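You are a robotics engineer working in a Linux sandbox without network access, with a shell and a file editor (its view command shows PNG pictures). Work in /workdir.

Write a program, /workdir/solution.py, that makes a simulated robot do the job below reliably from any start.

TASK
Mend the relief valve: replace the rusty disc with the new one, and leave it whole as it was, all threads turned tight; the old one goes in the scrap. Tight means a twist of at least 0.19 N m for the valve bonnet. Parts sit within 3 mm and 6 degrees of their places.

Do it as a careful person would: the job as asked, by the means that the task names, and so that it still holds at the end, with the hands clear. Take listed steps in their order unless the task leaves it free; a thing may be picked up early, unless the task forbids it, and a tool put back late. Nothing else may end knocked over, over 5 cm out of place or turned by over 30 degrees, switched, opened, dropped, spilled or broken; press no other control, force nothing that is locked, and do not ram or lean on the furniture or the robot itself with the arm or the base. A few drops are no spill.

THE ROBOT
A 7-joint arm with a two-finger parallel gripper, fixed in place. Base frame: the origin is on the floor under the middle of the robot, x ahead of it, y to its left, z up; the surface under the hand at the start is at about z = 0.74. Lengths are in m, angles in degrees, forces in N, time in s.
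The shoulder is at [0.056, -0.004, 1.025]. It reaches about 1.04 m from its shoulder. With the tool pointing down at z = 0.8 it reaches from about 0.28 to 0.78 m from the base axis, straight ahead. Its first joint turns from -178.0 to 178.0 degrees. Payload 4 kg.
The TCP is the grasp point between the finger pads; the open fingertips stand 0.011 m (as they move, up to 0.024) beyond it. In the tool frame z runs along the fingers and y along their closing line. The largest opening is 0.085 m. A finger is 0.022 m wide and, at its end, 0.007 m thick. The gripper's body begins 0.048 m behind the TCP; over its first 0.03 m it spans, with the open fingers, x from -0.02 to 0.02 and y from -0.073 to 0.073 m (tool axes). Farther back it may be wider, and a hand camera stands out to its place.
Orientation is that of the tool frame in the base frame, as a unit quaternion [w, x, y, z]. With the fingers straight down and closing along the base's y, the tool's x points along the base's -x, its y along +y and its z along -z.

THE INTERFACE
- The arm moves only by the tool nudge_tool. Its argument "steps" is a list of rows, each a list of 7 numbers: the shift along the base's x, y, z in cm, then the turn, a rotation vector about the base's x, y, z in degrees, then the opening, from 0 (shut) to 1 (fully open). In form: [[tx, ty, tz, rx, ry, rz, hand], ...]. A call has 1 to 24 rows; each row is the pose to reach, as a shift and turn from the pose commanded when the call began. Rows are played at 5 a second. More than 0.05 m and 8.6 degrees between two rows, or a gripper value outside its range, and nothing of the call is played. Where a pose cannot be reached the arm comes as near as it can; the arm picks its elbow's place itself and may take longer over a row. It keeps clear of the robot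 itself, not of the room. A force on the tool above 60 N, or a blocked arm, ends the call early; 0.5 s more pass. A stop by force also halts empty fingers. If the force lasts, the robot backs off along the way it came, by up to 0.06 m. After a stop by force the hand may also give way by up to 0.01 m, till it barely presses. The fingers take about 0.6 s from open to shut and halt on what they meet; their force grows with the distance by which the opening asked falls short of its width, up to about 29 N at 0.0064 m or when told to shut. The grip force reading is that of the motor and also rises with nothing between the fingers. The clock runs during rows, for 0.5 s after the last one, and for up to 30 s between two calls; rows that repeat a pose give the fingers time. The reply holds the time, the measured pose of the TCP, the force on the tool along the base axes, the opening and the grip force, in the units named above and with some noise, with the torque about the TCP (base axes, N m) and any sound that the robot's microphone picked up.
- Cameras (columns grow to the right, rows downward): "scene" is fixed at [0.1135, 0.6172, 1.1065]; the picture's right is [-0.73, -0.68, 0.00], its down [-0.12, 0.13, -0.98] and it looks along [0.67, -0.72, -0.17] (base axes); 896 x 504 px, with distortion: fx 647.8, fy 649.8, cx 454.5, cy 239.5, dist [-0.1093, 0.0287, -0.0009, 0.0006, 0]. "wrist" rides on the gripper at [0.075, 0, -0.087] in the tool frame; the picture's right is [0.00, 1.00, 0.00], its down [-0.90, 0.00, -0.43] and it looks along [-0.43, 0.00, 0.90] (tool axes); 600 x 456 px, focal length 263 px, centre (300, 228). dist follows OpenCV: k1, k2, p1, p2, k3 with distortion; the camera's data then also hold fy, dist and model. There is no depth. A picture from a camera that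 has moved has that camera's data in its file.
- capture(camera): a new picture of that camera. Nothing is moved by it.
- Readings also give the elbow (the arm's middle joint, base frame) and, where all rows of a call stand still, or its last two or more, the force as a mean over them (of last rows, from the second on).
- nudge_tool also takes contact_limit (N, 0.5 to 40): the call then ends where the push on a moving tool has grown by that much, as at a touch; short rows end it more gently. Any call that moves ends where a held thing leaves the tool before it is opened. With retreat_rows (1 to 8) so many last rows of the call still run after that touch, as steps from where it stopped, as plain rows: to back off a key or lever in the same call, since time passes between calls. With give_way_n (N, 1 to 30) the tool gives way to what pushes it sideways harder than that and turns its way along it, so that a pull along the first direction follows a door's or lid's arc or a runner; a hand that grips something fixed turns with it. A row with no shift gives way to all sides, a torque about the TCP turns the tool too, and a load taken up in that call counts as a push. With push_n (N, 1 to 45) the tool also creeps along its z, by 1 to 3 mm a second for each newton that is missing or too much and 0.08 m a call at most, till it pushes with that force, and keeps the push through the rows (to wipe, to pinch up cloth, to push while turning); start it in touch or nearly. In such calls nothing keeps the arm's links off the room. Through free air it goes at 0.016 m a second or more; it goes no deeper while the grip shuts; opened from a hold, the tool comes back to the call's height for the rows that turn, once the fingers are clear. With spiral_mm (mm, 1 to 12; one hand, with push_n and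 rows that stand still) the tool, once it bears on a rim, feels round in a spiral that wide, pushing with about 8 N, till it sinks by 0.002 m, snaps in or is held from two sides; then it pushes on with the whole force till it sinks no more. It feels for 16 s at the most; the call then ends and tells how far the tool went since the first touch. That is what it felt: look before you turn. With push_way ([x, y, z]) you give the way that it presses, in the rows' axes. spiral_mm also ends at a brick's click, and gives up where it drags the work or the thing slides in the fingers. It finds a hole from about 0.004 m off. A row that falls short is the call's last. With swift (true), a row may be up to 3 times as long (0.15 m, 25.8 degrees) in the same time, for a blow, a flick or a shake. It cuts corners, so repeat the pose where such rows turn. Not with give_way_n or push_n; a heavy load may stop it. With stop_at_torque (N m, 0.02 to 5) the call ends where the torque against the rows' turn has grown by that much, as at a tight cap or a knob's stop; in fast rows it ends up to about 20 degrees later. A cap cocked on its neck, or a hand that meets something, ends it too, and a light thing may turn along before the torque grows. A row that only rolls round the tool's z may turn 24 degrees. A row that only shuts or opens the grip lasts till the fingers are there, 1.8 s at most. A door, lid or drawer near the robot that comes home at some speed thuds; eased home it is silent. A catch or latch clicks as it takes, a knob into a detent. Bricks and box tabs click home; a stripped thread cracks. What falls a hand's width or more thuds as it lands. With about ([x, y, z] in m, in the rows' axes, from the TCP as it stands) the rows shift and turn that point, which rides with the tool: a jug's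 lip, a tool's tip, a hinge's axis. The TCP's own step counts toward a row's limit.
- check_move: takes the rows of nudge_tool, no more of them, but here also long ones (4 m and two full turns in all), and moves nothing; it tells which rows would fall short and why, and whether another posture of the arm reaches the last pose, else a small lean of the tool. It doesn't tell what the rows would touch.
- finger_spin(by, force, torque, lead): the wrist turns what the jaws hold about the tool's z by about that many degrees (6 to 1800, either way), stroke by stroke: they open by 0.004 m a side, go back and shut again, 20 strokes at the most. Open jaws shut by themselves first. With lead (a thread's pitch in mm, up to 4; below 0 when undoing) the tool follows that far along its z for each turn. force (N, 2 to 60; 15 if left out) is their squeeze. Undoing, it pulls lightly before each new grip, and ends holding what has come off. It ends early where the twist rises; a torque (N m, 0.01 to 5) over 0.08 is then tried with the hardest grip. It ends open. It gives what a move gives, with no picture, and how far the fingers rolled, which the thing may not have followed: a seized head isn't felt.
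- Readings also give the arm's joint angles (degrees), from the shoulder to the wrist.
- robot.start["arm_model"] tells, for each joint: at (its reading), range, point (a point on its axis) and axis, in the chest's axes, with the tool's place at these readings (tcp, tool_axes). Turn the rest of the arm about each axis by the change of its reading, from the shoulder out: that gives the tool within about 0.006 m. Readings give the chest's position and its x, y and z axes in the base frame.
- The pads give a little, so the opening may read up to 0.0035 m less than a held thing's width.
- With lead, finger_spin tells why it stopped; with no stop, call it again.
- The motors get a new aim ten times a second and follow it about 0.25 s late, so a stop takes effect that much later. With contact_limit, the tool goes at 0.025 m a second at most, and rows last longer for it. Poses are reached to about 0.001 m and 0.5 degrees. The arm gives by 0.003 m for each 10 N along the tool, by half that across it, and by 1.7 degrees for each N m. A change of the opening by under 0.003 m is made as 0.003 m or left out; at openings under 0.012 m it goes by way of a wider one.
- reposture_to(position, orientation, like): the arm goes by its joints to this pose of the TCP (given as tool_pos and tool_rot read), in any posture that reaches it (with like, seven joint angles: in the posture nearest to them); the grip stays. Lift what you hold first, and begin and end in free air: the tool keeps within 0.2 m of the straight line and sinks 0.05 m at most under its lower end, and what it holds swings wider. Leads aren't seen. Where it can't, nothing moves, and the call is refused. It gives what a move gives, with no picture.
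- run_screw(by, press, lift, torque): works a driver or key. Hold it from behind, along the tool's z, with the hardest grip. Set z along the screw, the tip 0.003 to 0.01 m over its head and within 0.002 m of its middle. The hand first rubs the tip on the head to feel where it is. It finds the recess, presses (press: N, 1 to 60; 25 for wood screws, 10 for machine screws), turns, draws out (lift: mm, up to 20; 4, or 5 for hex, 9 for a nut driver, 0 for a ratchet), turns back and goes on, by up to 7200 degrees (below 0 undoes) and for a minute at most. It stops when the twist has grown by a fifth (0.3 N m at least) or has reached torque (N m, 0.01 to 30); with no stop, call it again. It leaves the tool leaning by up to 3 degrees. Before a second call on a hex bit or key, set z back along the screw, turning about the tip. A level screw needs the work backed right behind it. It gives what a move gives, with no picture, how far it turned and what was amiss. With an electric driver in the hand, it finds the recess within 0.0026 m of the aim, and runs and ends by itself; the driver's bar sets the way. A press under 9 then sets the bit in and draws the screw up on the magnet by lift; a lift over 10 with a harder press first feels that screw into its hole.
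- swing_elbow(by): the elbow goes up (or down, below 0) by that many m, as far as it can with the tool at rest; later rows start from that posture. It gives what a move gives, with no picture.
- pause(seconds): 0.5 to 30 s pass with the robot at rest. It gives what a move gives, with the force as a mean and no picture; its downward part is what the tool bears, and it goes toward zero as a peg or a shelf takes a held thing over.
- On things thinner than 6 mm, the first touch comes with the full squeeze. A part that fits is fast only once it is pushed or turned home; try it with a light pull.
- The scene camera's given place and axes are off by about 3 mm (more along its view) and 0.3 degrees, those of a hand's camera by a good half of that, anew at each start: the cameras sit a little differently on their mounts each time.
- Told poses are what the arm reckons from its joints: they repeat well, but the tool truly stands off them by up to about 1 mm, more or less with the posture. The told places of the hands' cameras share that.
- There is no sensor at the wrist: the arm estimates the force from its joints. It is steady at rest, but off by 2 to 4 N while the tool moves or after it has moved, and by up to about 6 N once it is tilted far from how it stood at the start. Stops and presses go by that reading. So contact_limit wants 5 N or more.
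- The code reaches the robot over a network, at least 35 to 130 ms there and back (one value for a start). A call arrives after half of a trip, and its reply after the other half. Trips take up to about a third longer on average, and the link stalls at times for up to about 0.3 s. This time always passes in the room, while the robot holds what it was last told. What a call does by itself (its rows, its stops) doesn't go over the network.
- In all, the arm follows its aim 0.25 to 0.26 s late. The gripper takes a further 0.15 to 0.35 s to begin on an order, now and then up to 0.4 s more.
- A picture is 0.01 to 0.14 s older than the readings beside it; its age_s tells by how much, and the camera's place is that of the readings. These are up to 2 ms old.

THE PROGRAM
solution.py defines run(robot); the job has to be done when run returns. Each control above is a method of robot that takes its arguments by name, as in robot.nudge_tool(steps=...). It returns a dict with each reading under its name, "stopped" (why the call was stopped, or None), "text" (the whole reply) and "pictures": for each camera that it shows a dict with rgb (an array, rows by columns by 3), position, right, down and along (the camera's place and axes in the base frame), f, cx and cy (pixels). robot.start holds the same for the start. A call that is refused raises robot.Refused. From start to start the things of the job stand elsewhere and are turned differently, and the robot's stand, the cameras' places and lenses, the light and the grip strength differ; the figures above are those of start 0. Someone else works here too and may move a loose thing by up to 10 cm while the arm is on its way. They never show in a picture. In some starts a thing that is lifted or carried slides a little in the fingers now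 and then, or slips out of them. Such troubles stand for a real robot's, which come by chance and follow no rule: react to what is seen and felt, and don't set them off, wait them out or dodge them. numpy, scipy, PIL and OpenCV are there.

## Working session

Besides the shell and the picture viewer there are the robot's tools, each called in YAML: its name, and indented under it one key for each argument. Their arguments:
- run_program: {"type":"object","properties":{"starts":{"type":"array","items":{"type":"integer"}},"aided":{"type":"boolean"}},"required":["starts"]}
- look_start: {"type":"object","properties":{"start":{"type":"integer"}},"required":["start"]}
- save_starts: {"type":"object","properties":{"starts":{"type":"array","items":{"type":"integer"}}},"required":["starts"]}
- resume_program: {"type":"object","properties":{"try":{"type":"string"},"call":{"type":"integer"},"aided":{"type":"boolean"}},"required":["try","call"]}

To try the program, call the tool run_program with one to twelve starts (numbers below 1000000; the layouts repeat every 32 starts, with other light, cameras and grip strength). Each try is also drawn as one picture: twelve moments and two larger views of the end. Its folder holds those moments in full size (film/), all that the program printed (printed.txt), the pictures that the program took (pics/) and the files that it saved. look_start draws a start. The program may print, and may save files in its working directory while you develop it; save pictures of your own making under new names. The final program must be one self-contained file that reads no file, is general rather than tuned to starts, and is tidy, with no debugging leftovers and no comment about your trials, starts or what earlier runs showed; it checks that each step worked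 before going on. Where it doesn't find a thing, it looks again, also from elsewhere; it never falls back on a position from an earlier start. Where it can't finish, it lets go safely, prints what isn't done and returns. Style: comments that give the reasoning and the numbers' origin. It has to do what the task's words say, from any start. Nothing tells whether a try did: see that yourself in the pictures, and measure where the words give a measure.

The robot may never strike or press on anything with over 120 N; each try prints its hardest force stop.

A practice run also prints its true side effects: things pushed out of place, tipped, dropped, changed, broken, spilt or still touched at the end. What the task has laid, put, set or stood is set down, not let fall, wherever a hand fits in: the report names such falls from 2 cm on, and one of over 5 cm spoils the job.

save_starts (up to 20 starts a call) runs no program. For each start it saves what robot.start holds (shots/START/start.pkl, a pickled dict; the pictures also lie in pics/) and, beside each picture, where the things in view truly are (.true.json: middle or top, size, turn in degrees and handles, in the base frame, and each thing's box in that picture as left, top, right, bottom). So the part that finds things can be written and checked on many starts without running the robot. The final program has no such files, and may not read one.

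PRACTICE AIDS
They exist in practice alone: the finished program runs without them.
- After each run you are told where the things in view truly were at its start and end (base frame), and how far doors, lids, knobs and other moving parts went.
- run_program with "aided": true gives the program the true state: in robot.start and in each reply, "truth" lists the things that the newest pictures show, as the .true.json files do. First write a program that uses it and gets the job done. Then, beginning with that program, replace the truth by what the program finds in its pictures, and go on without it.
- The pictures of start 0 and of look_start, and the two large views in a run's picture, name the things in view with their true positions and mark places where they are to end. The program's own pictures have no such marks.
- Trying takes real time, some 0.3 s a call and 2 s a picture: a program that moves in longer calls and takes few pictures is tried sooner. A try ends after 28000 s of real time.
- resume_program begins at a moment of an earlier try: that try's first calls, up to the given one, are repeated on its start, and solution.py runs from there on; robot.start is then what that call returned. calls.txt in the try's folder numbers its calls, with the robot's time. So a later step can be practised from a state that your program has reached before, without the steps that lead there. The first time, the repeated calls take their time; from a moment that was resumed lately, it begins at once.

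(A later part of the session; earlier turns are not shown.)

run_program:
  starts: [200,201,202,203,204,205,206,207,208,209,210,211]

```text
start 200: the program ran to its end; ended at 660 s after 465 calls; force stops 0; side effects: none; picture: runs/034_start200/film.png
truly, at the start (base frame, m): new disc middle [0.64, 0.124, 0.792], turned 75.0 degrees; valve bonnet middle [0.68, 0.25, 0.858], turned -90.0 degrees; scrap top [0.69, -0.06, 0.744], turned -90.0 degrees
truly, at the end (base frame, m): valve bonnet middle [0.68, 0.25, 0.858], turned -83.0 degrees; rusty disc middle [0.691, -0.059, 0.796], turned -118.0 degrees; scrap top [0.69, -0.06, 0.744], turned -90.0 degrees; relief valve leaflet middle [0.958, 0.339, 0.873], turned -97.0 degrees; scrap tray middle [0.69, -0.06, 0.755], turned -90.0 degrees
The valve has its new disc and is tight; the rusty disc is in the scrap.

start 201: the program ran to its end; ended at 656 s after 464 calls; force stops 0; side effects: none; picture: runs/034_start201/film.png
truly, at the start (base frame, m): new disc middle [0.817, 0.036, 0.792], turned 40.0 degrees; valve bonnet middle [0.73, 0.1, 0.858], turned -90.0 degrees; scrap top [0.74, -0.21, 0.744], turned -90.0 degrees
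truly, at the end (base frame, m): valve bonnet middle [0.73, 0.1, 0.858], turned -75.0 degrees; rusty disc middle [0.741, -0.21, 0.796], turned -115.0 degrees; scrap top [0.74, -0.21, 0.744], turned -90.0 degrees; relief valve leaflet middle [1.04, 0.21, 0.873], turned -91.0 degrees; scrap tray middle [0.74, -0.21, 0.755], turned -90.0 degrees
The valve has its new disc and is tight; the rusty disc is in the scrap.

start 202: the program ran to its end; ended at 688 s after 464 calls; force stops 0; side effects: none; picture: runs/034_start202/film.png
truly, at the start (base frame, m): new disc middle [0.557, -0.025, 0.792], turned -142.0 degrees; valve bonnet middle [0.68, 0.05, 0.858], turned -90.0 degrees; scrap top [0.69, -0.26, 0.744], turned -90.0 degrees; scrap tray middle [0.69, -0.26, 0.755], turned -90.0 degrees
truly, at the end (base frame, m): valve bonnet middle [0.68, 0.05, 0.858], turned -74.0 degrees; rusty disc middle [0.69, -0.261, 0.796], turned -117.0 degrees; scrap top [0.69, -0.26, 0.744], turned -90.0 degrees; relief valve leaflet middle [0.962, 0.016, 0.873], turned -70.0 degrees; scrap tray middle [0.69, -0.26, 0.755], turned -90.0 degrees
The valve has its new disc and is tight; the rusty disc is in the scrap.

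start 203: the program ran to its end; ended at 654 s after 461 calls; force stops 0; side effects: none; picture: runs/034_start203/film.png
truly, at the start (base frame, m): new disc middle [0.707, 0.019, 0.792], turned -138.0 degrees; valve bonnet middle [0.73, 0.15, 0.858], turned -90.0 degrees; scrap top [0.74, -0.16, 0.744], turned -90.0 degrees
truly, at the end (base frame, m): valve bonnet middle [0.73, 0.15, 0.858], turned -87.0 degrees; rusty disc middle [0.741, -0.16, 0.796], turned -116.0 degrees; scrap top [0.74, -0.16, 0.744], turned -90.0 degrees; relief valve leaflet middle [0.987, 0.289, 0.873], turned -105.0 degrees; scrap tray middle [0.74, -0.16, 0.755], turned -90.0 degrees
The valve has its new disc and is tight; the rusty disc is in the scrap.

start 204: the program ran to its end; ended at 872 s after 612 calls; force stops 0; side effects: none; picture: runs/034_start204/film.png
truly, at the start (base frame, m): new disc middle [0.618, 0.008, 0.792], turned 86.0 degrees; valve bonnet middle [0.68, 0.15, 0.858], turned -90.0 degrees; scrap top [0.69, -0.16, 0.744], turned -90.0 degrees
truly, at the end (base frame, m): valve bonnet middle [0.68, 0.15, 0.858], turned -68.0 degrees; rusty disc middle [0.691, -0.16, 0.796], turned -118.0 degrees; scrap top [0.69, -0.16, 0.744], turned -90.0 degrees; relief valve leaflet middle [0.966, 0.194, 0.873], turned -91.0 degrees; scrap tray middle [0.69, -0.16, 0.755], turned -90.0 degrees
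Trouble after 471 s: the spring is not where it was.
Trouble after 518 s: stopped in row 3: the held thing left the tool; the commanded pose is now the measured one.
The valve has its new disc and is tight; the rusty disc is in the scrap.

start 205: the program ran to its end; ended at 673 s after 470 calls; force stops 0; side effects: none; picture: runs/034_start205/film.png
truly, at the start (base frame, m): new disc middle [0.592, 0.185, 0.792], turned -29.0 degrees; valve bonnet middle [0.68, 0.1, 0.858], turned -90.0 degrees; scrap top [0.69, -0.21, 0.744], turned -90.0 degrees
truly, at the end (base frame, m): valve bonnet middle [0.68, 0.1, 0.858], turned 19.0 degrees; rusty disc middle [0.691, -0.21, 0.796], turned -117.0 degrees; scrap top [0.69, -0.21, 0.744], turned -90.0 degrees; relief valve leaflet middle [0.921, 0.162, 0.873], turned -78.0 degrees; scrap tray middle [0.69, -0.21, 0.755], turned -90.0 degrees
The valve has its new disc and is tight; the rusty disc is in the scrap.

start 206: the program ran to its end; ended at 669 s after 465 calls; force stops 0; side effects: none; picture: runs/034_start206/film.png
truly, at the start (base frame, m): new disc middle [0.53, 0.047, 0.792], turned -20.0 degrees; valve bonnet middle [0.68, 0.05, 0.858], turned -90.0 degrees; scrap top [0.69, -0.26, 0.744], turned -90.0 degrees
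truly, at the end (base frame, m): valve bonnet middle [0.68, 0.05, 0.858], turned -71.0 degrees; rusty disc middle [0.691, -0.261, 0.796], turned -117.0 degrees; scrap top [0.69, -0.26, 0.744], turned -90.0 degrees; relief valve leaflet middle [0.944, 0.14, 0.873], turned -99.0 degrees; scrap tray middle [0.69, -0.26, 0.755], turned -90.0 degrees
The valve has its new disc and is tight; the rusty disc is in the scrap.

start 207: the program ran to its end; ended at 721 s after 509 calls; force stops 0; side effects: none; picture: runs/034_start207/film.png
truly, at the start (base frame, m): new disc middle [0.783, 0.108, 0.792], turned 40.0 degrees; valve bonnet middle [0.68, 0.2, 0.858], turned -90.0 degrees; scrap top [0.69, -0.11, 0.744], turned -90.0 degrees
truly, at the end (base frame, m): valve bonnet middle [0.68, 0.2, 0.858], turned -84.0 degrees; rusty disc middle [0.691, -0.11, 0.796], turned -118.0 degrees; scrap top [0.69, -0.11, 0.744], turned -90.0 degrees; relief valve leaflet middle [0.956, 0.244, 0.873], turned -89.0 degrees; scrap tray middle [0.69, -0.11, 0.755], turned -90.0 degrees
The valve has its new disc and is tight; the rusty disc is in the scrap.

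start 208: the program ran to its end; ended at 1047 s after 740 calls; force stops 0; side effects: none; picture: runs/034_start208/film.png
truly, at the start (base frame, m): new disc middle [0.8, -0.111, 0.792], turned 111.0 degrees; valve bonnet middle [0.68, 0.1, 0.858], turned -90.0 degrees; scrap top [0.69, -0.21, 0.744], turned -90.0 degrees; scrap tray middle [0.69, -0.21, 0.755], turned -90.0 degrees
truly, at the end (base frame, m): valve bonnet middle [0.68, 0.1, 0.858], turned 19.0 degrees; rusty disc middle [0.691, -0.21, 0.796], turned -175.0 degrees; scrap top [0.69, -0.211, 0.744], turned -90.0 degrees; relief valve leaflet middle [0.889, 0.169, 0.873], turned -73.0 degrees; scrap tray middle [0.69, -0.211, 0.755], turned -90.0 degrees
Trouble after 304 s: stopped in row 15: the held thing left the tool; the commanded pose is now the measured one.
Trouble after 354 s: the rusty disc has left the hand.
Trouble after 412 s: stopped in row 22: the held thing left the tool; the commanded pose is now the measured one.
Trouble after 622 s: the spindle guide has slid in the fingers.
Trouble after 668 s: the spindle guide has slid in the fingers.
The valve has its new disc and is tight; the rusty disc is in the scrap.

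start 209: the program ran to its end; ended at 692 s after 463 calls; force stops 0; side effects: none; picture: runs/034_start209/film.png
truly, at the start (base frame, m): new disc middle [0.786, 0.187, 0.792], turned 16.0 degrees; valve bonnet middle [0.68, 0.25, 0.858], turned -90.0 degrees; scrap top [0.69, -0.06, 0.744], turned -90.0 degrees
truly, at the end (base frame, m): valve bonnet middle [0.68, 0.25, 0.858], turned -72.0 degrees; rusty disc middle [0.691, -0.064, 0.796], turned -118.0 degrees; scrap top [0.69, -0.06, 0.744], turned -90.0 degrees; relief valve leaflet middle [0.998, 0.365, 0.873], turned -92.0 degrees; scrap tray middle [0.69, -0.06, 0.755], turned -90.0 degrees
The valve has its new disc and is tight; the rusty disc is in the scrap.

start 210: the program ran to its end; ended at 688 s after 464 calls; force stops 0; side effects: none; picture: runs/034_start210/film.png
truly, at the start (base frame, m): new disc middle [0.772, 0.041, 0.792], turned -177.0 degrees; valve bonnet middle [0.68, 0.15, 0.858], turned -90.0 degrees; scrap top [0.69, -0.16, 0.744], turned -90.0 degrees; scrap tray middle [0.69, -0.16, 0.755], turned -90.0 degrees
truly, at the end (base frame, m): valve bonnet middle [0.68, 0.15, 0.858], turned -84.0 degrees; rusty disc middle [0.691, -0.16, 0.796], turned -118.0 degrees; scrap top [0.69, -0.16, 0.744], turned -90.0 degrees; relief valve leaflet middle [0.981, 0.1, 0.873], turned -92.0 degrees; scrap tray middle [0.69, -0.16, 0.755], turned -90.0 degrees
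The valve has its new disc and is tight; the rusty disc is in the scrap.

start 211: the program ran to its end; ended at 651 s after 464 calls; force stops 0; side effects: none; picture: runs/034_start211/film.png
truly, at the start (base frame, m): new disc middle [0.816, 0.154, 0.792], turned -149.0 degrees; valve bonnet middle [0.68, 0.25, 0.858], turned -90.0 degrees; scrap top [0.69, -0.06, 0.744], turned -90.0 degrees
truly, at the end (base frame, m): valve bonnet middle [0.68, 0.25, 0.858], turned -72.0 degrees; rusty disc middle [0.691, -0.06, 0.796], turned -117.0 degrees; scrap top [0.69, -0.06, 0.744], turned -90.0 degrees; relief valve leaflet middle [1.007, 0.143, 0.873], turned -83.0 degrees; scrap tray middle [0.69, -0.06, 0.755], turned -90.0 degrees
The valve has its new disc and is tight; the rusty disc is in the scrap.
```

View /workdir/runs/034_start208/film.png

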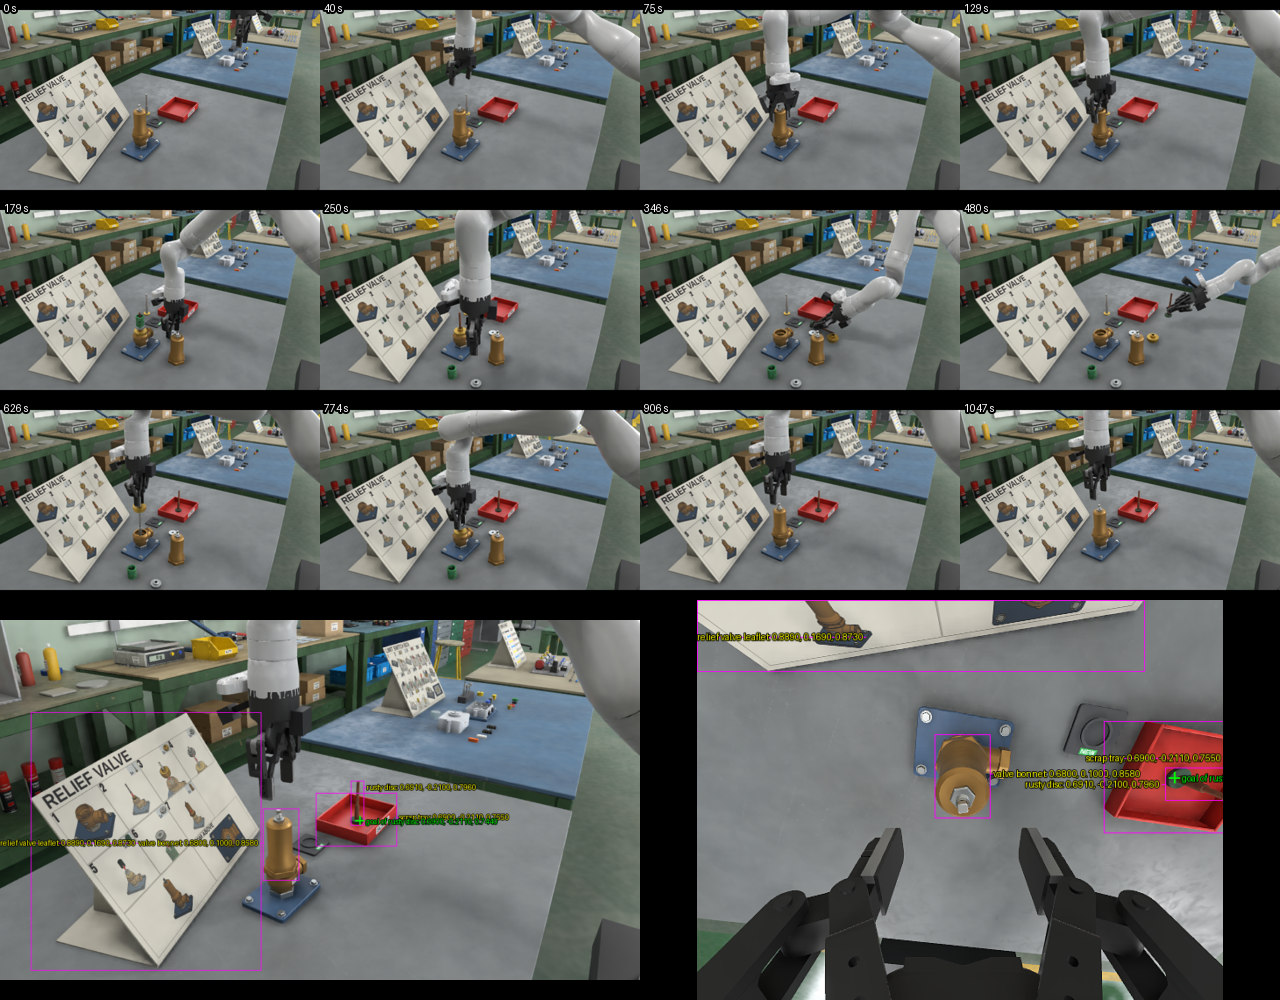

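View /workdir/runs/034_start204/film.png

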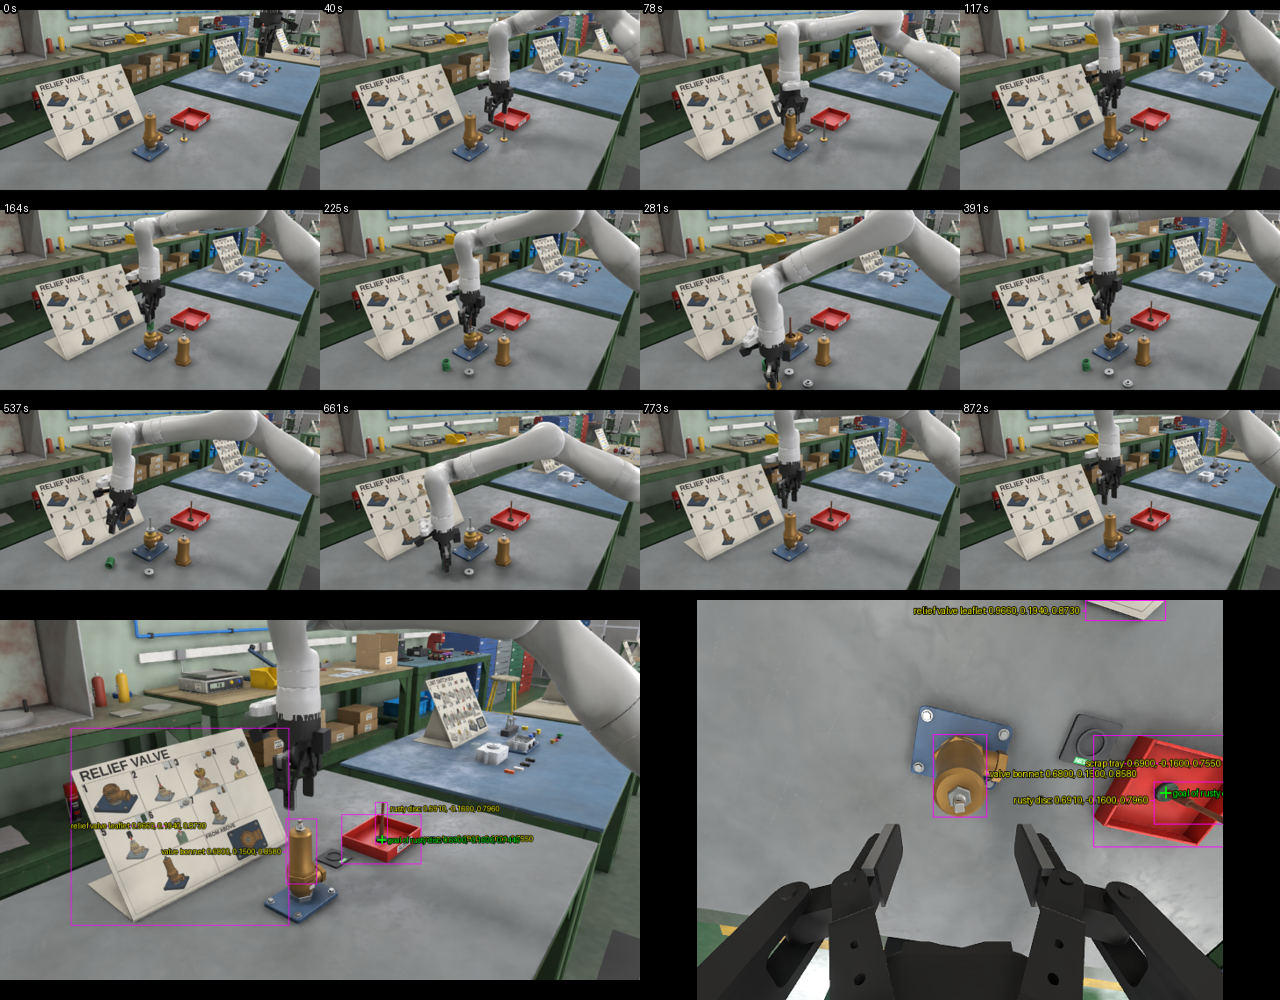

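```bash
cd /workdir && ls runs/034_start208 && sed -n 1400,2075p solution.py
```

```text
calls.txt
film
film.png
pics
printed.txt
solution.py
        The empty hand stays above the tallest loose part, wherever that may have been moved.
        A part is carried low, so that it wouldn't fall far, but with 25 mm more over loose
        things in case it slides down in the fingers.
        """
        start = self.arm.aim
        posts = self.bench.posts(self.hold and self.hold.part)
        posts[np.linalg.norm(posts[:, :2] - self.bench.valve[:2], axis=1) > 0.01, 3] += 0.025
        way = length((goal.tcp - start.tcp)[:2])
        turn = np.hypot(goal.yaw - start.yaw, goal.tilt - start.tilt)
        step = 0.015 if self.hold else 0.03
        count = int(max(way / step, turn / 6)) + 1
        path = [start.between(goal, k / count) for k in range(count + 1)]
        floor = 0.045 if self.hold else 0.135
        need = np.array([hand.tcp[2] + self.lift_needed(hand, posts, floor) for hand in path])
        need[[0, -1]] = np.maximum(need[[0, -1]], [start.tcp[2], goal.tcp[2]])
        # One hump without dips, and with slopes that one row can climb.
        need = np.minimum(np.maximum.accumulate(need), np.maximum.accumulate(need[::-1])[::-1])
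        apart = np.abs(np.subtract.outer(np.arange(count + 1), np.arange(count + 1)))
        need = (need - step * apart).max(1)
        return [hand.raised(z - hand.tcp[2]) for hand, z in zip(path, need)]

    def travel(self, goal):
        """Goes up, along the route and down, with a halt at each corner so that none is cut."""
        arm, path, step = self.arm, self.route(goal), 0.015 if self.hold else 0.03
        if path[0].tcp[2] > arm.aim.tcp[2] + MM:
            arm.go(path[0], step)
        arm.follow(path[1:])
        if path[-1].tcp[2] > goal.tcp[2] + MM:
            arm.go(goal, step)

    def make_ready(self, opening):
        """Lifts the empty hand clear of everything, and only then sets its opening."""
        self.arm.go(self.route(self.arm.aim)[0])
        self.arm.open(opening)

    def can_visit(self, hand):
        """Whether the arm can get to a pose and from there up to the height it travels at."""
        path = self.route(hand.raised(0.04))
        return self.arm.can(path[::len(path) // 20 + 1]
                            + [path[-1], hand, hand.raised(max(0.92 - hand.tcp[2], 0.04))])

    def unwind(self):
        """Gets the arm out of an awkward posture, well above everything."""
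        tcp = np.array([*self.arm.tcp[:2], max(self.arm.tcp[2], 1.0)])
        hands = [Hand(tcp, heading_of(tcp), tilt) for tilt in range(15, 76, 10)]
        self.arm.reposture(next((hand for hand in hands if hand.reachable()), hands[-1]))

    # ---- choosing grips ----
    # Grips are offered with a bonus. It is counted in m, like the room around the hand.

    def top_grips(self, part, ends):
        """Grips from above, for a part that stands or is in the valve. The less tilt the better,
        as long as the arm also reaches the poses in ends with it."""
        (height, floor, width), (base, axis) = part.top, part.pose
        yaws = heading_of(base) + np.arange(-120, 121, 15)
        if lean_of(axis) > 3:
            yaws = [near_heading(azimuth_of(axis) + turn, base) for turn in (0, 180)]
        elif self.bench.in_valve(part):
            yaws = [heading_of(base)]
        for tilt in range(0, 45, 5):
            pinch = pinch_point(width, [(tilt, height - floor)])
            for yaw, spare in product(yaws if pinch else [], SPARES):
                grip = Grip(yaw, tilt, pinch[0], height, width, spare)
                yield 0.008 * grip.reaches(ends) - tilt * 0.1 * MM, grip

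    @staticmethod
    def side_grips(part, pose, lean):
        """Grips with which a fallen part can be turned to a lean.

        The fingers close across the part's axis, so tilting the hand turns it. The hand can't
        lie flat on the table, so a quarter turn is shared between picking and putting.
        """
        (height, width), now = part.side, lean_of(pose.axis)
        after = part.resting(pose.base, toward(0, lean))
        rooms = [part.middle(p)[2] - part.support(p) - 1.2 * MM for p in (pose, after)]
        ways = [(azimuth_of(pose.axis), 1), (azimuth_of(pose.axis) + 180, -1)]
        if now > 177:
            ways = product(range(0, 360, 30), (1, -1))
        own = np.array(part.posts(pose))
        for (yaw, sign), tilt in product(ways, range(-60, 61, 3)):
            end = tilt + sign * (now - lean)
            pinch = abs(end) < 65 and pinch_point(width, zip((tilt, end), rooms))
            for spare in SPARES if pinch else []:
                grip = Grip(near_heading(yaw, pose.base), tilt, pinch[0], height, width, spare)
                put = grip._replace(tilt=end).hand(after)
                if (put.headroom(width + spare)[1] > TABLE + 3 * MM
                        and clearance(grip.hand(pose).balls(width)[12:], own) > 0):
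                    yield 0.5 * min(pinch[1], 0.006) - abs(tilt + end) * 0.02 * MM, grip

    @staticmethod
    def end_grips(part):
        """A part that has rolled up against something can still be taken by its ends, and a
        disc by the faces of its 8 mm thick foot, with the fingertips 1 mm short of its stem."""
        (base, axis), disc = part.pose, part.shape in (NEW_DISC, RUSTY_DISC)
        if (disc or not part.long) and abs(lean_of(axis) - part.rests[1]) < 12:
            width, room = 8 * MM if disc else part.shape.height, base[2] - part.support() - 1.2 * MM
            for turn, tilt in product((90, -90), range(-45, 46, 5)):
                pinch = ((fingertip(width) + part.side[1] / 2 + MM) * UP if disc
                         else pinch_point(width, [(tilt, room), (0, room)])[0])
                yaw = near_heading(azimuth_of(axis) + turn, base)
                yield -abs(tilt) * 0.04 * MM, Grip(yaw, tilt, pinch, width / 2, width, 0.016)

    @staticmethod
    def better_leans(part, pose):
        """The leans worth turning a part to, best first: upright, then on its side."""
        return [lean for lean in part.rests[:2] if lean == 0 or lean < lean_of(pose.axis) - 20]

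    def turning_grips(self, part, pose):
        """Grips that bring a fallen part nearer to upright."""
        for lean in self.better_leans(part, pose):
            for bonus, grip in self.side_grips(part, pose, lean):
                yield bonus + (0.010 if lean == 0 else 0.007), grip

    def misses_at(self, point):
        return [yaw for place, yaw in self.misses if length(place - point) < 0.01]

    def ranked(self, part, pose, offers):
        """(score, gap around the hand, grip) for the offered grips within reach, best first."""
        posts, ranked = self.bench.posts(part), []
        missed = self.misses_at(part.middle(pose))
        for bonus, grip in offers:
            hand, opening = grip.hand(pose), grip.width + grip.spare
            if not (hand.reachable() and hand.raised(max(0.91 - hand.tcp[2], 0.02)).reachable()):
                continue
            gap = 0.025 if self.bench.in_valve(part) else min(
                clearance(hand.balls(opening), posts),
                hand.headroom(opening)[1] - part.support(pose))
            # The first 8 mm of room count most, and a bonus is of no use without any.
            score = (min(gap, 0.008) + 0.2 * min(gap, 0.025) + 0.2 * grip.spare
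                     + (bonus if gap > 3 * MM else min(bonus, 0))
                     - abs(grip.yaw - heading_of(hand.tcp)) * 0.02 * MM
                     - 0.012 * sum(abs(wrap(2 * (grip.yaw - yaw))) < 70 for yaw in missed))
            ranked.append((score, gap, grip))
        return sorted(ranked, key=lambda entry: -entry[0])

    def choose(self, part, offers):
        """The best of the offered grips that the arm can carry out from where it is."""
        self.arm.raise_elbow()
        refused = []
        ranked = self.ranked(part, part.pose, offers)
        # Where fingers have missed twice, or there is no room for them, the part is shifted.
        if not self.bench.in_valve(part):
            misses = len(self.misses_at(part.middle()))
            ranked = [entry for entry in ranked if entry[1] > -4 * MM and misses % 3 < 2]
        for _, _, grip in ranked:
            if all(abs(grip.yaw - g.yaw) > 20 or abs(grip.tilt - g.tilt) > 4 for g in refused):
                if self.can_visit(grip.hand(part.pose)):
                    return grip
                refused.append(grip)
        if self.bench.in_valve(part):
            raise OutOfReach(f"the {part.name} is out of reach")
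        self.rake(part)
        raise Upset(f"the {part.name} can't be gripped where it lies")

    def pushes(self, part):
        """(point, direction) for pushing a part, best first: on to free table, towards the
        robot, and not as tried before. A long part is pushed across one end, which turns it."""
        bench, (base, axis) = self.bench, part.pose
        points = [base + z * axis for z in (0.006, part.shape.height - 0.012)]
        posts, options = bench.posts(part), []
        for point, turn in product(points if part.long else [part.middle()], range(0, 360, 30)):
            way = toward(heading_of(point) + 180 + turn)
            path = (point + np.outer([0.02, 0.035, 0.05], way)) * [1, 1, 0] + TABLE * UP
            free = np.minimum(at_points(bench.room, path), heights_over(path, posts)[0].min(1))
            tried = sum(length(p - point) < 0.02 and w @ way > 0.6 for p, w in self.pushed)
            score = (np.clip(free, 0, 0.03).mean() + 0.01 * np.cos(np.radians(turn))
                     - 0.015 * part.long * abs(way @ axis) - 0.03 * tried)
            options.append((score, point, way))
        return [option[1:] for option in sorted(options, key=lambda option: -option[0])]

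    def plan_rake(self, part):
        """Where to set the shut fingers down, the stroke from there and the push it makes."""
        others, own = self.bench.posts(part), np.array(part.posts())
        for (point, way), turn, behind, aside, deep, tilt in product(
                self.pushes(part), (0, 90, -90), (0.02, 0.035, 0.05), (0, 0.007, -0.007), (1, 0.3),
                range(0, 60, 10)):
            start = point - behind * way + aside * np.cross(UP, way)
            start[2] -= deep * min(point[2] - part.support() - 2 * MM, 0.025)
            hand = Hand(np.zeros(3), heading_of(point) + turn, tilt)
            hand = hand.shifted(start - hand.axes @ [-PAD * (tilt > 0), 0, fingertip(0)])
            stroke, balls = (behind + 0.05) * way, hand.balls(0)
            # Every 5 mm of the way is checked, so that no thin wall is missed.
            swept = np.linspace(balls, balls + [*stroke, 0], 21)
            if (hand.reachable() and hand.shifted(stroke).reachable()
                    and clearance(balls, own) > 2 * MM
                    and all(clearance(step, others) > MM for step in swept)
                    and self.can_visit(hand)):
                return hand, stroke, (point, way)
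        # Of several parts that stand close by, the uppermost has to go first.
        near = [other for other in self.bench.others(part) if lean_of(other.pose.axis) < 3
                and length((other.middle() - part.middle())[:2]) < 0.075]
        if near:
            raise Blocked(max(near, key=lambda other: other.pose.base[2]))
        part.ghosts.append(part.middle())
        part.found = False
        raise OutOfReach(f"the {part.name} is out of reach")

    def rake(self, part):
        """Shifts a part by 50 mm with the shut fingers."""
        arm = self.arm
        hand, stroke, push = self.plan_rake(part)
        self.pushed.append(push)
        self.note_miss(part, hand.yaw)
        self.make_ready(0)
        self.travel(hand.raised(0.07))
        if not arm.feel(-0.07 * UP, 0.005):
            arm.go(arm.aim.raised(MM))
        arm.feel(stroke, 0.005)
        arm.go(arm.aim.shifted(-0.005 * unit(stroke)))

    # ---- picking and putting ----

    def note_miss(self, part, yaw):
        """What is still there after four grips and two pushes may well be something else."""
        self.misses.append((part.middle(), yaw))
        if len(self.misses_at(part.middle())) % 6 == 0:
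            part.ghosts.append(part.middle())
        part.found = False

    def approach(self, part, grip):
        """Brings the open fingers around a part, looking on the way and when they are there."""
        arm = self.arm
        opening = grip.width + grip.spare
        self.make_ready(opening)
        hand = grip.hand(part.pose)
        top = part.points(part.pose)[:, 2].max()
        rise = max(top + 0.015 - hand.headroom(opening)[0], 0.035)
        self.travel(hand.raised(rise))
        self.locate(part, 12)
        arm.go(grip.hand(part.pose).raised(rise))
        # Stopping 3 mm early keeps the fingertips off the table until the last look is done.
        # If they land on something low, like the base plate, a shallower grip may still do.
        landed = not arm.feel(-(rise - 3 * MM) * UP, 0.005)
        if landed:
            arm.go(arm.aim.raised(MM))
            pinched = part.pose.base + grip.height * part.pose.axis
            if (pinched - arm.tcp) @ arm.tool[:, 2] > fingertip(grip.width) - 2 * MM:
                self.note_miss(part, grip.yaw)
                raise Upset("the fingers met something on their way down")
        self.locate(part, 8)
        shift = grip.hand(part.pose).tcp - arm.aim.tcp
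        if abs(shift @ arm.tool[:, 1]) > grip.spare / 2:
            raise Upset(f"the {part.name} is no longer between the fingers")
        arm.feel(shift * [1, 1, not landed], 0.0015)

    def pick(self, part, grip):
        """Takes a part and notes how it sits in the hand while it still rests on its support."""
        arm = self.arm
        self.approach(part, grip)
        part.placed = False
        if not arm.grip(grip.width):
            self.note_miss(part, grip.yaw)
            raise Upset(f"the fingers did not close on the {part.name}")
        # The pads centre the part and square it up.
        (base, axis), across = part.pose, arm.tool[:, 1]
        pinched = base + grip.height * axis
        pinched = pinched - ((pinched - arm.tcp) @ across) * across
        endwise = (axis @ across) * across
        axis = unit(endwise if length(endwise) > 0.7 else axis - endwise)
        part.pose = Pose(pinched - grip.height * axis, axis)
        sighting = self.sight(part, 3)
        base, axis = sighting.pose if sighting.good else part.pose
        self.hold = Hold(part, Pose((base - arm.tcp) @ arm.tool, axis @ arm.tool), grip)
        if not self.lift_off():
            self.hold = None
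            arm.open(grip.width + grip.spare)
            if part is self.bench.bonnet and self.bench.in_valve(part):
                self.unscrew()
            else:
                self.note_miss(part, grip.yaw)
            raise Upset(f"the {part.name} was held fast")
        self.misses, part.ghosts = [], []

    def lift_off(self):
        """Lifts the held part by 10 mm. The arm gives by 1 mm under its weight, so a hand that
< truncated lines 283-357 >
...art.support(self.held_pose()) - self.doubt > support + 8 * MM:
                self.bench.avoid(self.hold.part.middle(self.held_pose()))
                raise Upset("something is in the way")
        if not early and arm.feel(-0.03 * UP, 0.0015) and arm.feel(-0.07 * UP, 0.003):
            raise Upset("the part met nothing where it should bear")
        part = self.let_go()
        part.pose = part.resting(part.middle(), part.pose.axis, support)
        if lean_of(part.pose.axis) < 10:
            part.pose = part.resting(part.middle(), UP, support)
            self.locate(part, 6)
        else:
            part.found = False  # it may roll or tip, so it gets a proper look
        return part

    def plan_set_aside(self):
        """Where and how to put the held part down: upright if the grip allows, else so that
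        the next grip can turn it further."""
        part, _, grip = self.hold
        now = self.held_pose()
        as_it_is = min(part.rests, key=lambda rest: abs(rest - lean_of(now.axis)))
        posts, spots = self.bench.posts(part), self.bench.spots(part, part.middle(now))
        opening = grip.width + grip.spare

        def suits(hand):
            if not (hand.reachable() and hand.raised(max(0.92 - hand.tcp[2], 0.05)).reachable()
                    and clearance(hand.balls(opening), posts) > 0.015):
                return False
            pose = self.held_pose(hand)
            if lean_of(pose.axis) > 20 and not any(
                    gap > 0.006 and abs(onward.yaw - heading_of(pose.base)) < 100
                    for _, gap, onward in self.ranked(part, pose, self.turning_grips(part, pose))):
                return False
            return self.can_visit(hand)

        def shortfall(lean):
            """By how much the hand would meet the table before the part does."""
            corner, rest = self.hand_for(now.base, lean).headroom(grip.width)
            return max(TABLE - MM - corner, TABLE + MM - rest, 0)

        # What has swung in the fingers or was propped up may have to go down as it hangs.
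        if shortfall(as_it_is) > 3 * MM:
            as_it_is = min((as_it_is, lean_of(now.axis)), key=shortfall)
        better = [lean for lean in self.better_leans(part, now) if not shortfall(lean)]
        for lean in better + [as_it_is]:
            for spot, turn in product(spots[::7 if lean else 1], TURNS):
                hand = self.hand_for(spot, lean, turn).raised(shortfall(lean))
                if suits(hand):
                    return hand
        raise GiveUp(f"there is no place to put the {part.name} down")

    def set_aside(self):
        """Puts the held part on a free spot of the table."""
        for _ in range(3):
            self.lift_clear()
            hand = self.plan_set_aside()
            self.travel(hand.raised(0.04 + self.doubt))
            if self.check_hold() or self.doubt:
                break
        self.set_down(hand, TABLE)

    def scrap(self):
        """Stands the held part in the middle of the tray, which may have been moved."""
        bench = self.bench
        self.lift_clear()
        # The first look is from high enough to pass over the rim, wherever that is now.
        for rise in (0.07, 0.04):
            for _ in range(4):
                hand = self.hand_for(bench.tray[0], support=TRAY_FLOOR)
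                if not hand.raised(rise + self.doubt).reachable():
                    raise Upset("the tray can't be reached with this grip")
                self.travel(hand.raised(rise + self.doubt))
                aimed_at, bench.tray = bench.tray[0], self.refind_tray()
                if bench.in_tray(aimed_at, 0.045):
                    break
        if not self.check_hold():
            raise Upset("the rusty disc has slid in the fingers")
        part = self.set_down(hand, TRAY_FLOOR)
        part.placed = bool(bench.in_tray(part.middle(), 0.02))

    def refind_tray(self):
        bench = self.bench
        tray = (bench.find_tray([self.look()])
                or bench.find_tray(self.look_at(bench.tray[0], 0.27, 0.07)))
        if not tray:
            raise GiveUp("the scrap tray is gone")
        return tray

    def insert(self):
        """Lowers the held part onto its seat in the valve."""
        arm, bench, part = self.arm, self.bench, self.hold.part
        seat = bench.seat_of(part).base

        def still_in_place():
            if not self.check_hold():
                raise Upset(f"the {part.name} has slid in the fingers")

        if not bench.in_valve(part):
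            seated = self.hand_for(seat, support=part.seat)
            above = seated.raised(self.lift_needed(seated, bench.posts(part), 0))
            # A part that hangs lower than it did would strike the valve, so there is a look
            # just beside it, and the last stretch is felt along.
            side = (part.shape.radius + 0.04) * unit((arm.tcp - above.tcp) * [1, 1, 0])
            self.travel(above.shifted(side))
            still_in_place()
            if not arm.feel(-side, 0.005):
                arm.go(above.shifted(side), 0.01)
                raise Upset(f"the {part.name} touched the valve from the side")
        still_in_place()
        # Where it catches on an edge, try around: first by a little more than a plate's play.
        for offset in [np.zeros(3), *ring(0.7 * MM, 0, 4), *ring(1.5 * MM, 0, 8)]:
            arm.centre(self.hold.pose.base, seat + offset)
            arm.feel((seat[2] - 3 * MM - self.held_pose().base[2]) * UP, 0.0015)
            if self.held_pose().base[2] < seat[2] + 2.4 * MM:
                break
            if not offset.any():
                still_in_place()
            arm.go(arm.aim.raised(3 * MM))
        else:
            # The part below may have been knocked askew, so that one is looked at again.
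            for below in [p for p in bench.others(part) if bench.in_valve(p)][-1:]:
                below.found = False
            raise Upset(f"the {part.name} does not go in")
        self.let_go()
        part.pose = bench.seat_of(part)
        part.found = part.placed = self.sits_at(part, part.seat)

    def transfer(self, part, goal):
        """Takes a part one step towards the "table", the "tray" or the "valve"."""
        bench = self.bench
        upright = lean_of(part.pose.axis) < 3
        if not (upright or bench.in_valve(part)):
            offers = [*self.turning_grips(part, part.pose), *self.end_grips(part),
                      *self.side_grips(part, part.pose, lean_of(part.pose.axis))]
            self.pick(part, self.choose(part, offers))
            return self.set_aside()
        # A disc has to be held above the valve's neck, and the others above the disc's stem.
        ends = [bench.valve + (0.11 if part in (bench.rusty, bench.new) else 0.17) * UP]
        ends += [bench.tray[0] + 0.07 * UP] if goal == "tray" else []
        grip = self.choose(part, self.top_grips(part, ends))
        self.pick(part, grip)
        if goal == "table" or not (upright and grip.reaches(ends)):
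            self.set_aside()
        elif goal == "tray":
            self.scrap()
        else:
            self.insert()

    def next_transfer(self):
        """The part to move next and where to, going by how things are now. None at the end."""
        bench = self.bench
        order = [bench.new, *bench.stack, bench.bonnet]
        on_valve = [part for part in bench.parts if bench.in_valve(part)]
        for part in bench.parts:
            if not (part.placed or part in on_valve or bench.parked(part)):
                return part, "table"
        if on_valve != order[:len(on_valve)] or not all(p.placed for p in on_valve[:-1]):
            return on_valve[-1], "tray" if on_valve[-1] is bench.rusty else "table"
        if not bench.rusty.placed:
            return bench.rusty, "tray"
        return next(((part, "valve") for part in order if not part.placed), None)

    def swap_discs(self):
        """Takes the valve apart and builds it up again, which is twelve transfers at best."""
        for _ in range(60):
            self.catch_up()
            transfer = self.next_transfer()
            if transfer is None:
                return
            try:
                self.transfer(*transfer)
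            except Blocked as blocked:
                self.transfer(blocked.part, "table")
        raise GiveUp("the parts don't stay where they are put")

    # ---- the thread ----

    def straddle_bonnet(self):
        """Puts the open hand upright around the bonnet on the valve."""
        bonnet = self.bench.bonnet
        grip = self.choose(bonnet, self.top_grips(bonnet, [bonnet.pose.base + 0.07 * UP]))
        self.approach(bonnet, grip)
        self.arm.go(grip._replace(tilt=0).hand(bonnet.pose), 0.01)
        return grip

    def release_bonnet(self, grip):
        self.arm.open(grip.width + grip.spare)
        self.arm.roll(grip.yaw - self.arm.aim.yaw)
        self.arm.raise_elbow()

    def stroke(self, grip, by, **options):
        """Turns the bonnet with a new grip, following its thread. Gives the angle turned."""
        arm = self.arm
        arm.open(grip.width + 0.016)
        arm.roll(grip.yaw - by / 2 - arm.aim.yaw)
        arm.centre(np.zeros(3), self.bench.valve)
        if not arm.grip(grip.width):
            raise Upset("the fingers did not close on the bonnet")
        start = arm.aim.yaw
        arm.roll(by, PITCH * by / 360, **options)
        return arm.aim.yaw - start

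    def unscrew(self):
        """Turns the bonnet off its thread and leaves it sitting loose."""
        bench = self.bench
        grip = self.straddle_bonnet()
        # This close look, in the posture that the arm works in, gives the valve's axis best.
        bench.move_valve(bench.bonnet.pose.base)
        # Four strokes make the thread's three turns and 20 degrees more.
        for k in range(10):
            self.stroke(grip, 275 if k < 4 else 120)
            if k >= 3 and self.comes_up():
                bench.bonnet.pose, bench.bonnet.placed = bench.seat_of(bench.bonnet), False
                return self.release_bonnet(grip)
        raise GiveUp("the bonnet does not come off")

    def comes_up(self):
        """A light pull of about 15 N, and back. A free bonnet goes up and down with the hand.
        One that is still in its thread holds the hand down, or slides in the fingers and then
        holds it up."""
        arm, start = self.arm, self.arm.aim
        try:
            arm.go(start.raised(7 * MM), 0.002)
        except Upset:  # it has slid out of the fingers, so it was free
            return True
        height = arm.tcp[2]
        arm.go(start, 0.002)
        return height - arm.tcp[2] > 2 * MM

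    def screw_on(self):
        """Turns the bonnet down its thread, and notes whether it came tight."""
        arm, bench = self.arm, self.bench
        grip = self.straddle_bonnet()
        # Quick strokes up to 80 degrees before the thread's end. The torque reading wanders by
        # 0.2 N m, so it takes three strokes in a row without headway to mean anything.
        turned, stalls = 0.0, 0
        while turned < 970 and stalls < 3:
            step = -self.stroke(grip, -min(275, 1000 - turned), stop_at_torque=TWIST)
            turned, stalls = turned + step, stalls + 1 if step < 30 else 0
        # The rest is done by feel, and has to be felt twice. Should weak fingers slip before
        # they reach the twist, a lower one that still is over the task's is asked for.
        felt = 0
        for twist in [TWIST] * 5 + [0.24] * 3:
            felt = felt + 1 if arm.spin(180, twist, PITCH) else 0
            if felt == 2:
                break
        self.release_bonnet(grip)
        # A crossed thread is hard to turn too, but leaves the bonnet high.
        self.tight = felt == 2 and self.sits_at(bench.bonnet, BONNET_TIGHT)

    # ---- the whole ----

    def catch_up(self):
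        """Empties the hand and finds all the parts that are lost."""
        if self.hold:
            self.set_aside()
        while lost := [part for part in self.bench.parts if not part.found]:
            self.search(lost[0])

    def recover(self, upset):
        """After an upset: keeps what is still held, else frees the hand and lets things settle."""
        arm = self.arm
        if self.hold and not arm.gripping:
            self.hold.part.pose, self.hold.part.found, self.hold = self.held_pose(), False, None
        if not self.hold:
            arm.open(arm.width + 0.012)
            arm.wait(2.0)
        if isinstance(upset, OutOfReach):
            self.unwind()

    def persist(self, step, tries):
        """Does a step, and after an upset goes on with it from how things are then."""
        for _ in range(tries):
            try:
                if self.bench.valve is not None and self.bench.bonnet.pose:
                    self.catch_up()
                return step()
            except (Upset, self.arm.robot.Refused) as upset:
                reason = upset
                print(f"Trouble after {self.arm.clock:.0f} s: {upset}.")
                with suppress(Upset):
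                    self.recover(upset)
        raise GiveUp(reason)

    def mend(self):
        self.persist(self.survey, 3)
        # If the bonnet runs wrong, it is undone and set on afresh.
        for _ in range(3):
            self.persist(self.unscrew, 3)
            self.persist(self.swap_discs, 40)
            self.persist(self.screw_on, 3)
            if self.tight:
                return
        raise GiveUp("the bonnet did not come tight")

    def undone(self):
        bench = self.bench
        todo = [f"fit the {part.name}" for part in bench.parts[1:] if not part.placed]
        return (["scrap the rusty disc"] * (not bench.rusty.placed) + todo
                + ["tighten the bonnet"] * (not self.tight))

    def withdraw(self):
        """Sets down whatever is held and takes the hand up, clear of everything."""
        arm = self.arm
        try:
            if self.hold and arm.gripping:
                self.set_aside()
        except (Upset, GiveUp):
            if self.hold and arm.gripping:
                arm.feel(-0.25 * UP, 0.003)
        if arm.gripping:
            arm.open(arm.width + 0.016)
        above = arm.aim.raised(max(0.97 - arm.tcp[2], 0))
        hands = [above._replace(tilt=tilt) for tilt in (above.tilt, 10, 25, 40)]
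        arm.go(next((hand for hand in hands if arm.can([hand])), above), 0.02)


def run(robot):
    job = Job(robot)
    try:
        job.mend()
        print("The valve has its new disc and is tight; the rusty disc is in the scrap.")
    except Exception as reason:  # whatever it was, the hand still has to let go safely
        print(f"Stopped: {reason}. Not done: {'; '.join(job.undone())}.")
    try:
        job.withdraw()
    except (Upset, robot.Refused) as reason:
        print(f"The hand could not be taken clear: {reason}.")
```

```bash
cd /workdir && cmp solution.py runs/034_start208/solution.py && echo same; grep -n "^TWIST" -B2 solution.py; grep -n "def spin" -A16 solution.py; for s in 200 201 202 203 204 205 206 207 208 209 210 211; do echo "== $s"; grep finger_spin runs/034_start$s/calls.txt | cut -c1-260; done
```

```text
same
1232-SPARES = (0.022, 0.012)  # the wider opening forgives more, the narrower one needs less room
1233-TURNS = (0, 45, -45, 90, -90, 135, -135)  # ways to face, counted from the most usual one
1234:TWIST = 0.3  # N m; the task's 0.19 and a margin, and less than the fingers slip at
722:    def spin(self, by, torque, pitch):
723-        """Screws on what is between the fingers, by feel. True if the torque was reached."""
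724-        self.read(self.robot.finger_spin(by=by, force=30, torque=torque, lead=pitch / MM))
725-        self.opening = self.width
726-        self.resync()
727-        return "rose to the torque" in self.text
728-
729-    def open(self, width):
730-        self.opening = float(np.clip(width, 0, FULL_OPENING))
731-        self.play([(np.zeros(3), np.zeros(3))], self.aim)
732-
733-    def grip(self, width):
734-        """Shuts the fingers on something of that width; True if they met it.
735-
736-        9 mm short of the width gives the full force, and should the part go, the fingers won't
737-        snap on to the stem inside it.
738-        """
== 200
458 642.6 s finger_spin
459 655.6 s finger_spin
== 201
457 638.4 s finger_spin
458 651.1 s finger_spin
== 202
457 660.3 s finger_spin
458 682.0 s finger_spin
== 203
454 636.6 s finger_spin
455 648.7 s finger_spin
== 204
605 844.3 s finger_spin
606 866.0 s finger_spin
== 205
463 645.2 s finger_spin
464 665.9 s finger_spin
== 206
458 642.2 s finger_spin
459 663.4 s finger_spin
== 207
502 694.9 s finger_spin
503 716.2 s finger_spin
== 208
732 1025.2 s finger_spin
733 1037.1 s finger_spin
== 209
456 665.2 s finger_spin
457 687.4 s finger_spin
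== 210
457 661.0 s finger_spin
458 682.7 s finger_spin
== 211
457 624.5 s finger_spin
458 646.3 s finger_spin
```

```bash
cd /workdir && python3 /tmp/sh.py 034_start208 280 480; cat /tmp/sh.py | head -30
```

```text
import sys,cv2,numpy as np,json,glob,os
run=sys.argv[1]; t0,t1=float(sys.argv[2]),float(sys.argv[3]); cols=int(sys.argv[4]) if len(sys.argv)>4 else 6
fs=sorted(glob.glob(f'/workdir/runs/{run}/pics/*_wrist.png'),key=lambda f:int(os.path.basename(f).split('_')[0]))[1:]
caps=[l.split() for l in open(f'/workdir/runs/{run}/calls.txt') if 'capture' in l]
ims=[]
for f,a in zip(fs,caps):
    if t0<=float(a[1])<=t1:
        im=cv2.imread(f)[110:370,170:430].copy()
        cv2.putText(im,f'{a[0]} {a[1]}',(3,14),0,0.5,(0,255,255),1); ims.append(im)
ims+= [np.zeros_like(ims[0])]*(-len(ims)%cols)
cv2.imwrite('/tmp/b.png',np.vstack([np.hstack(ims[i:i+cols]) for i in range(0,len(ims),cols)]))
```

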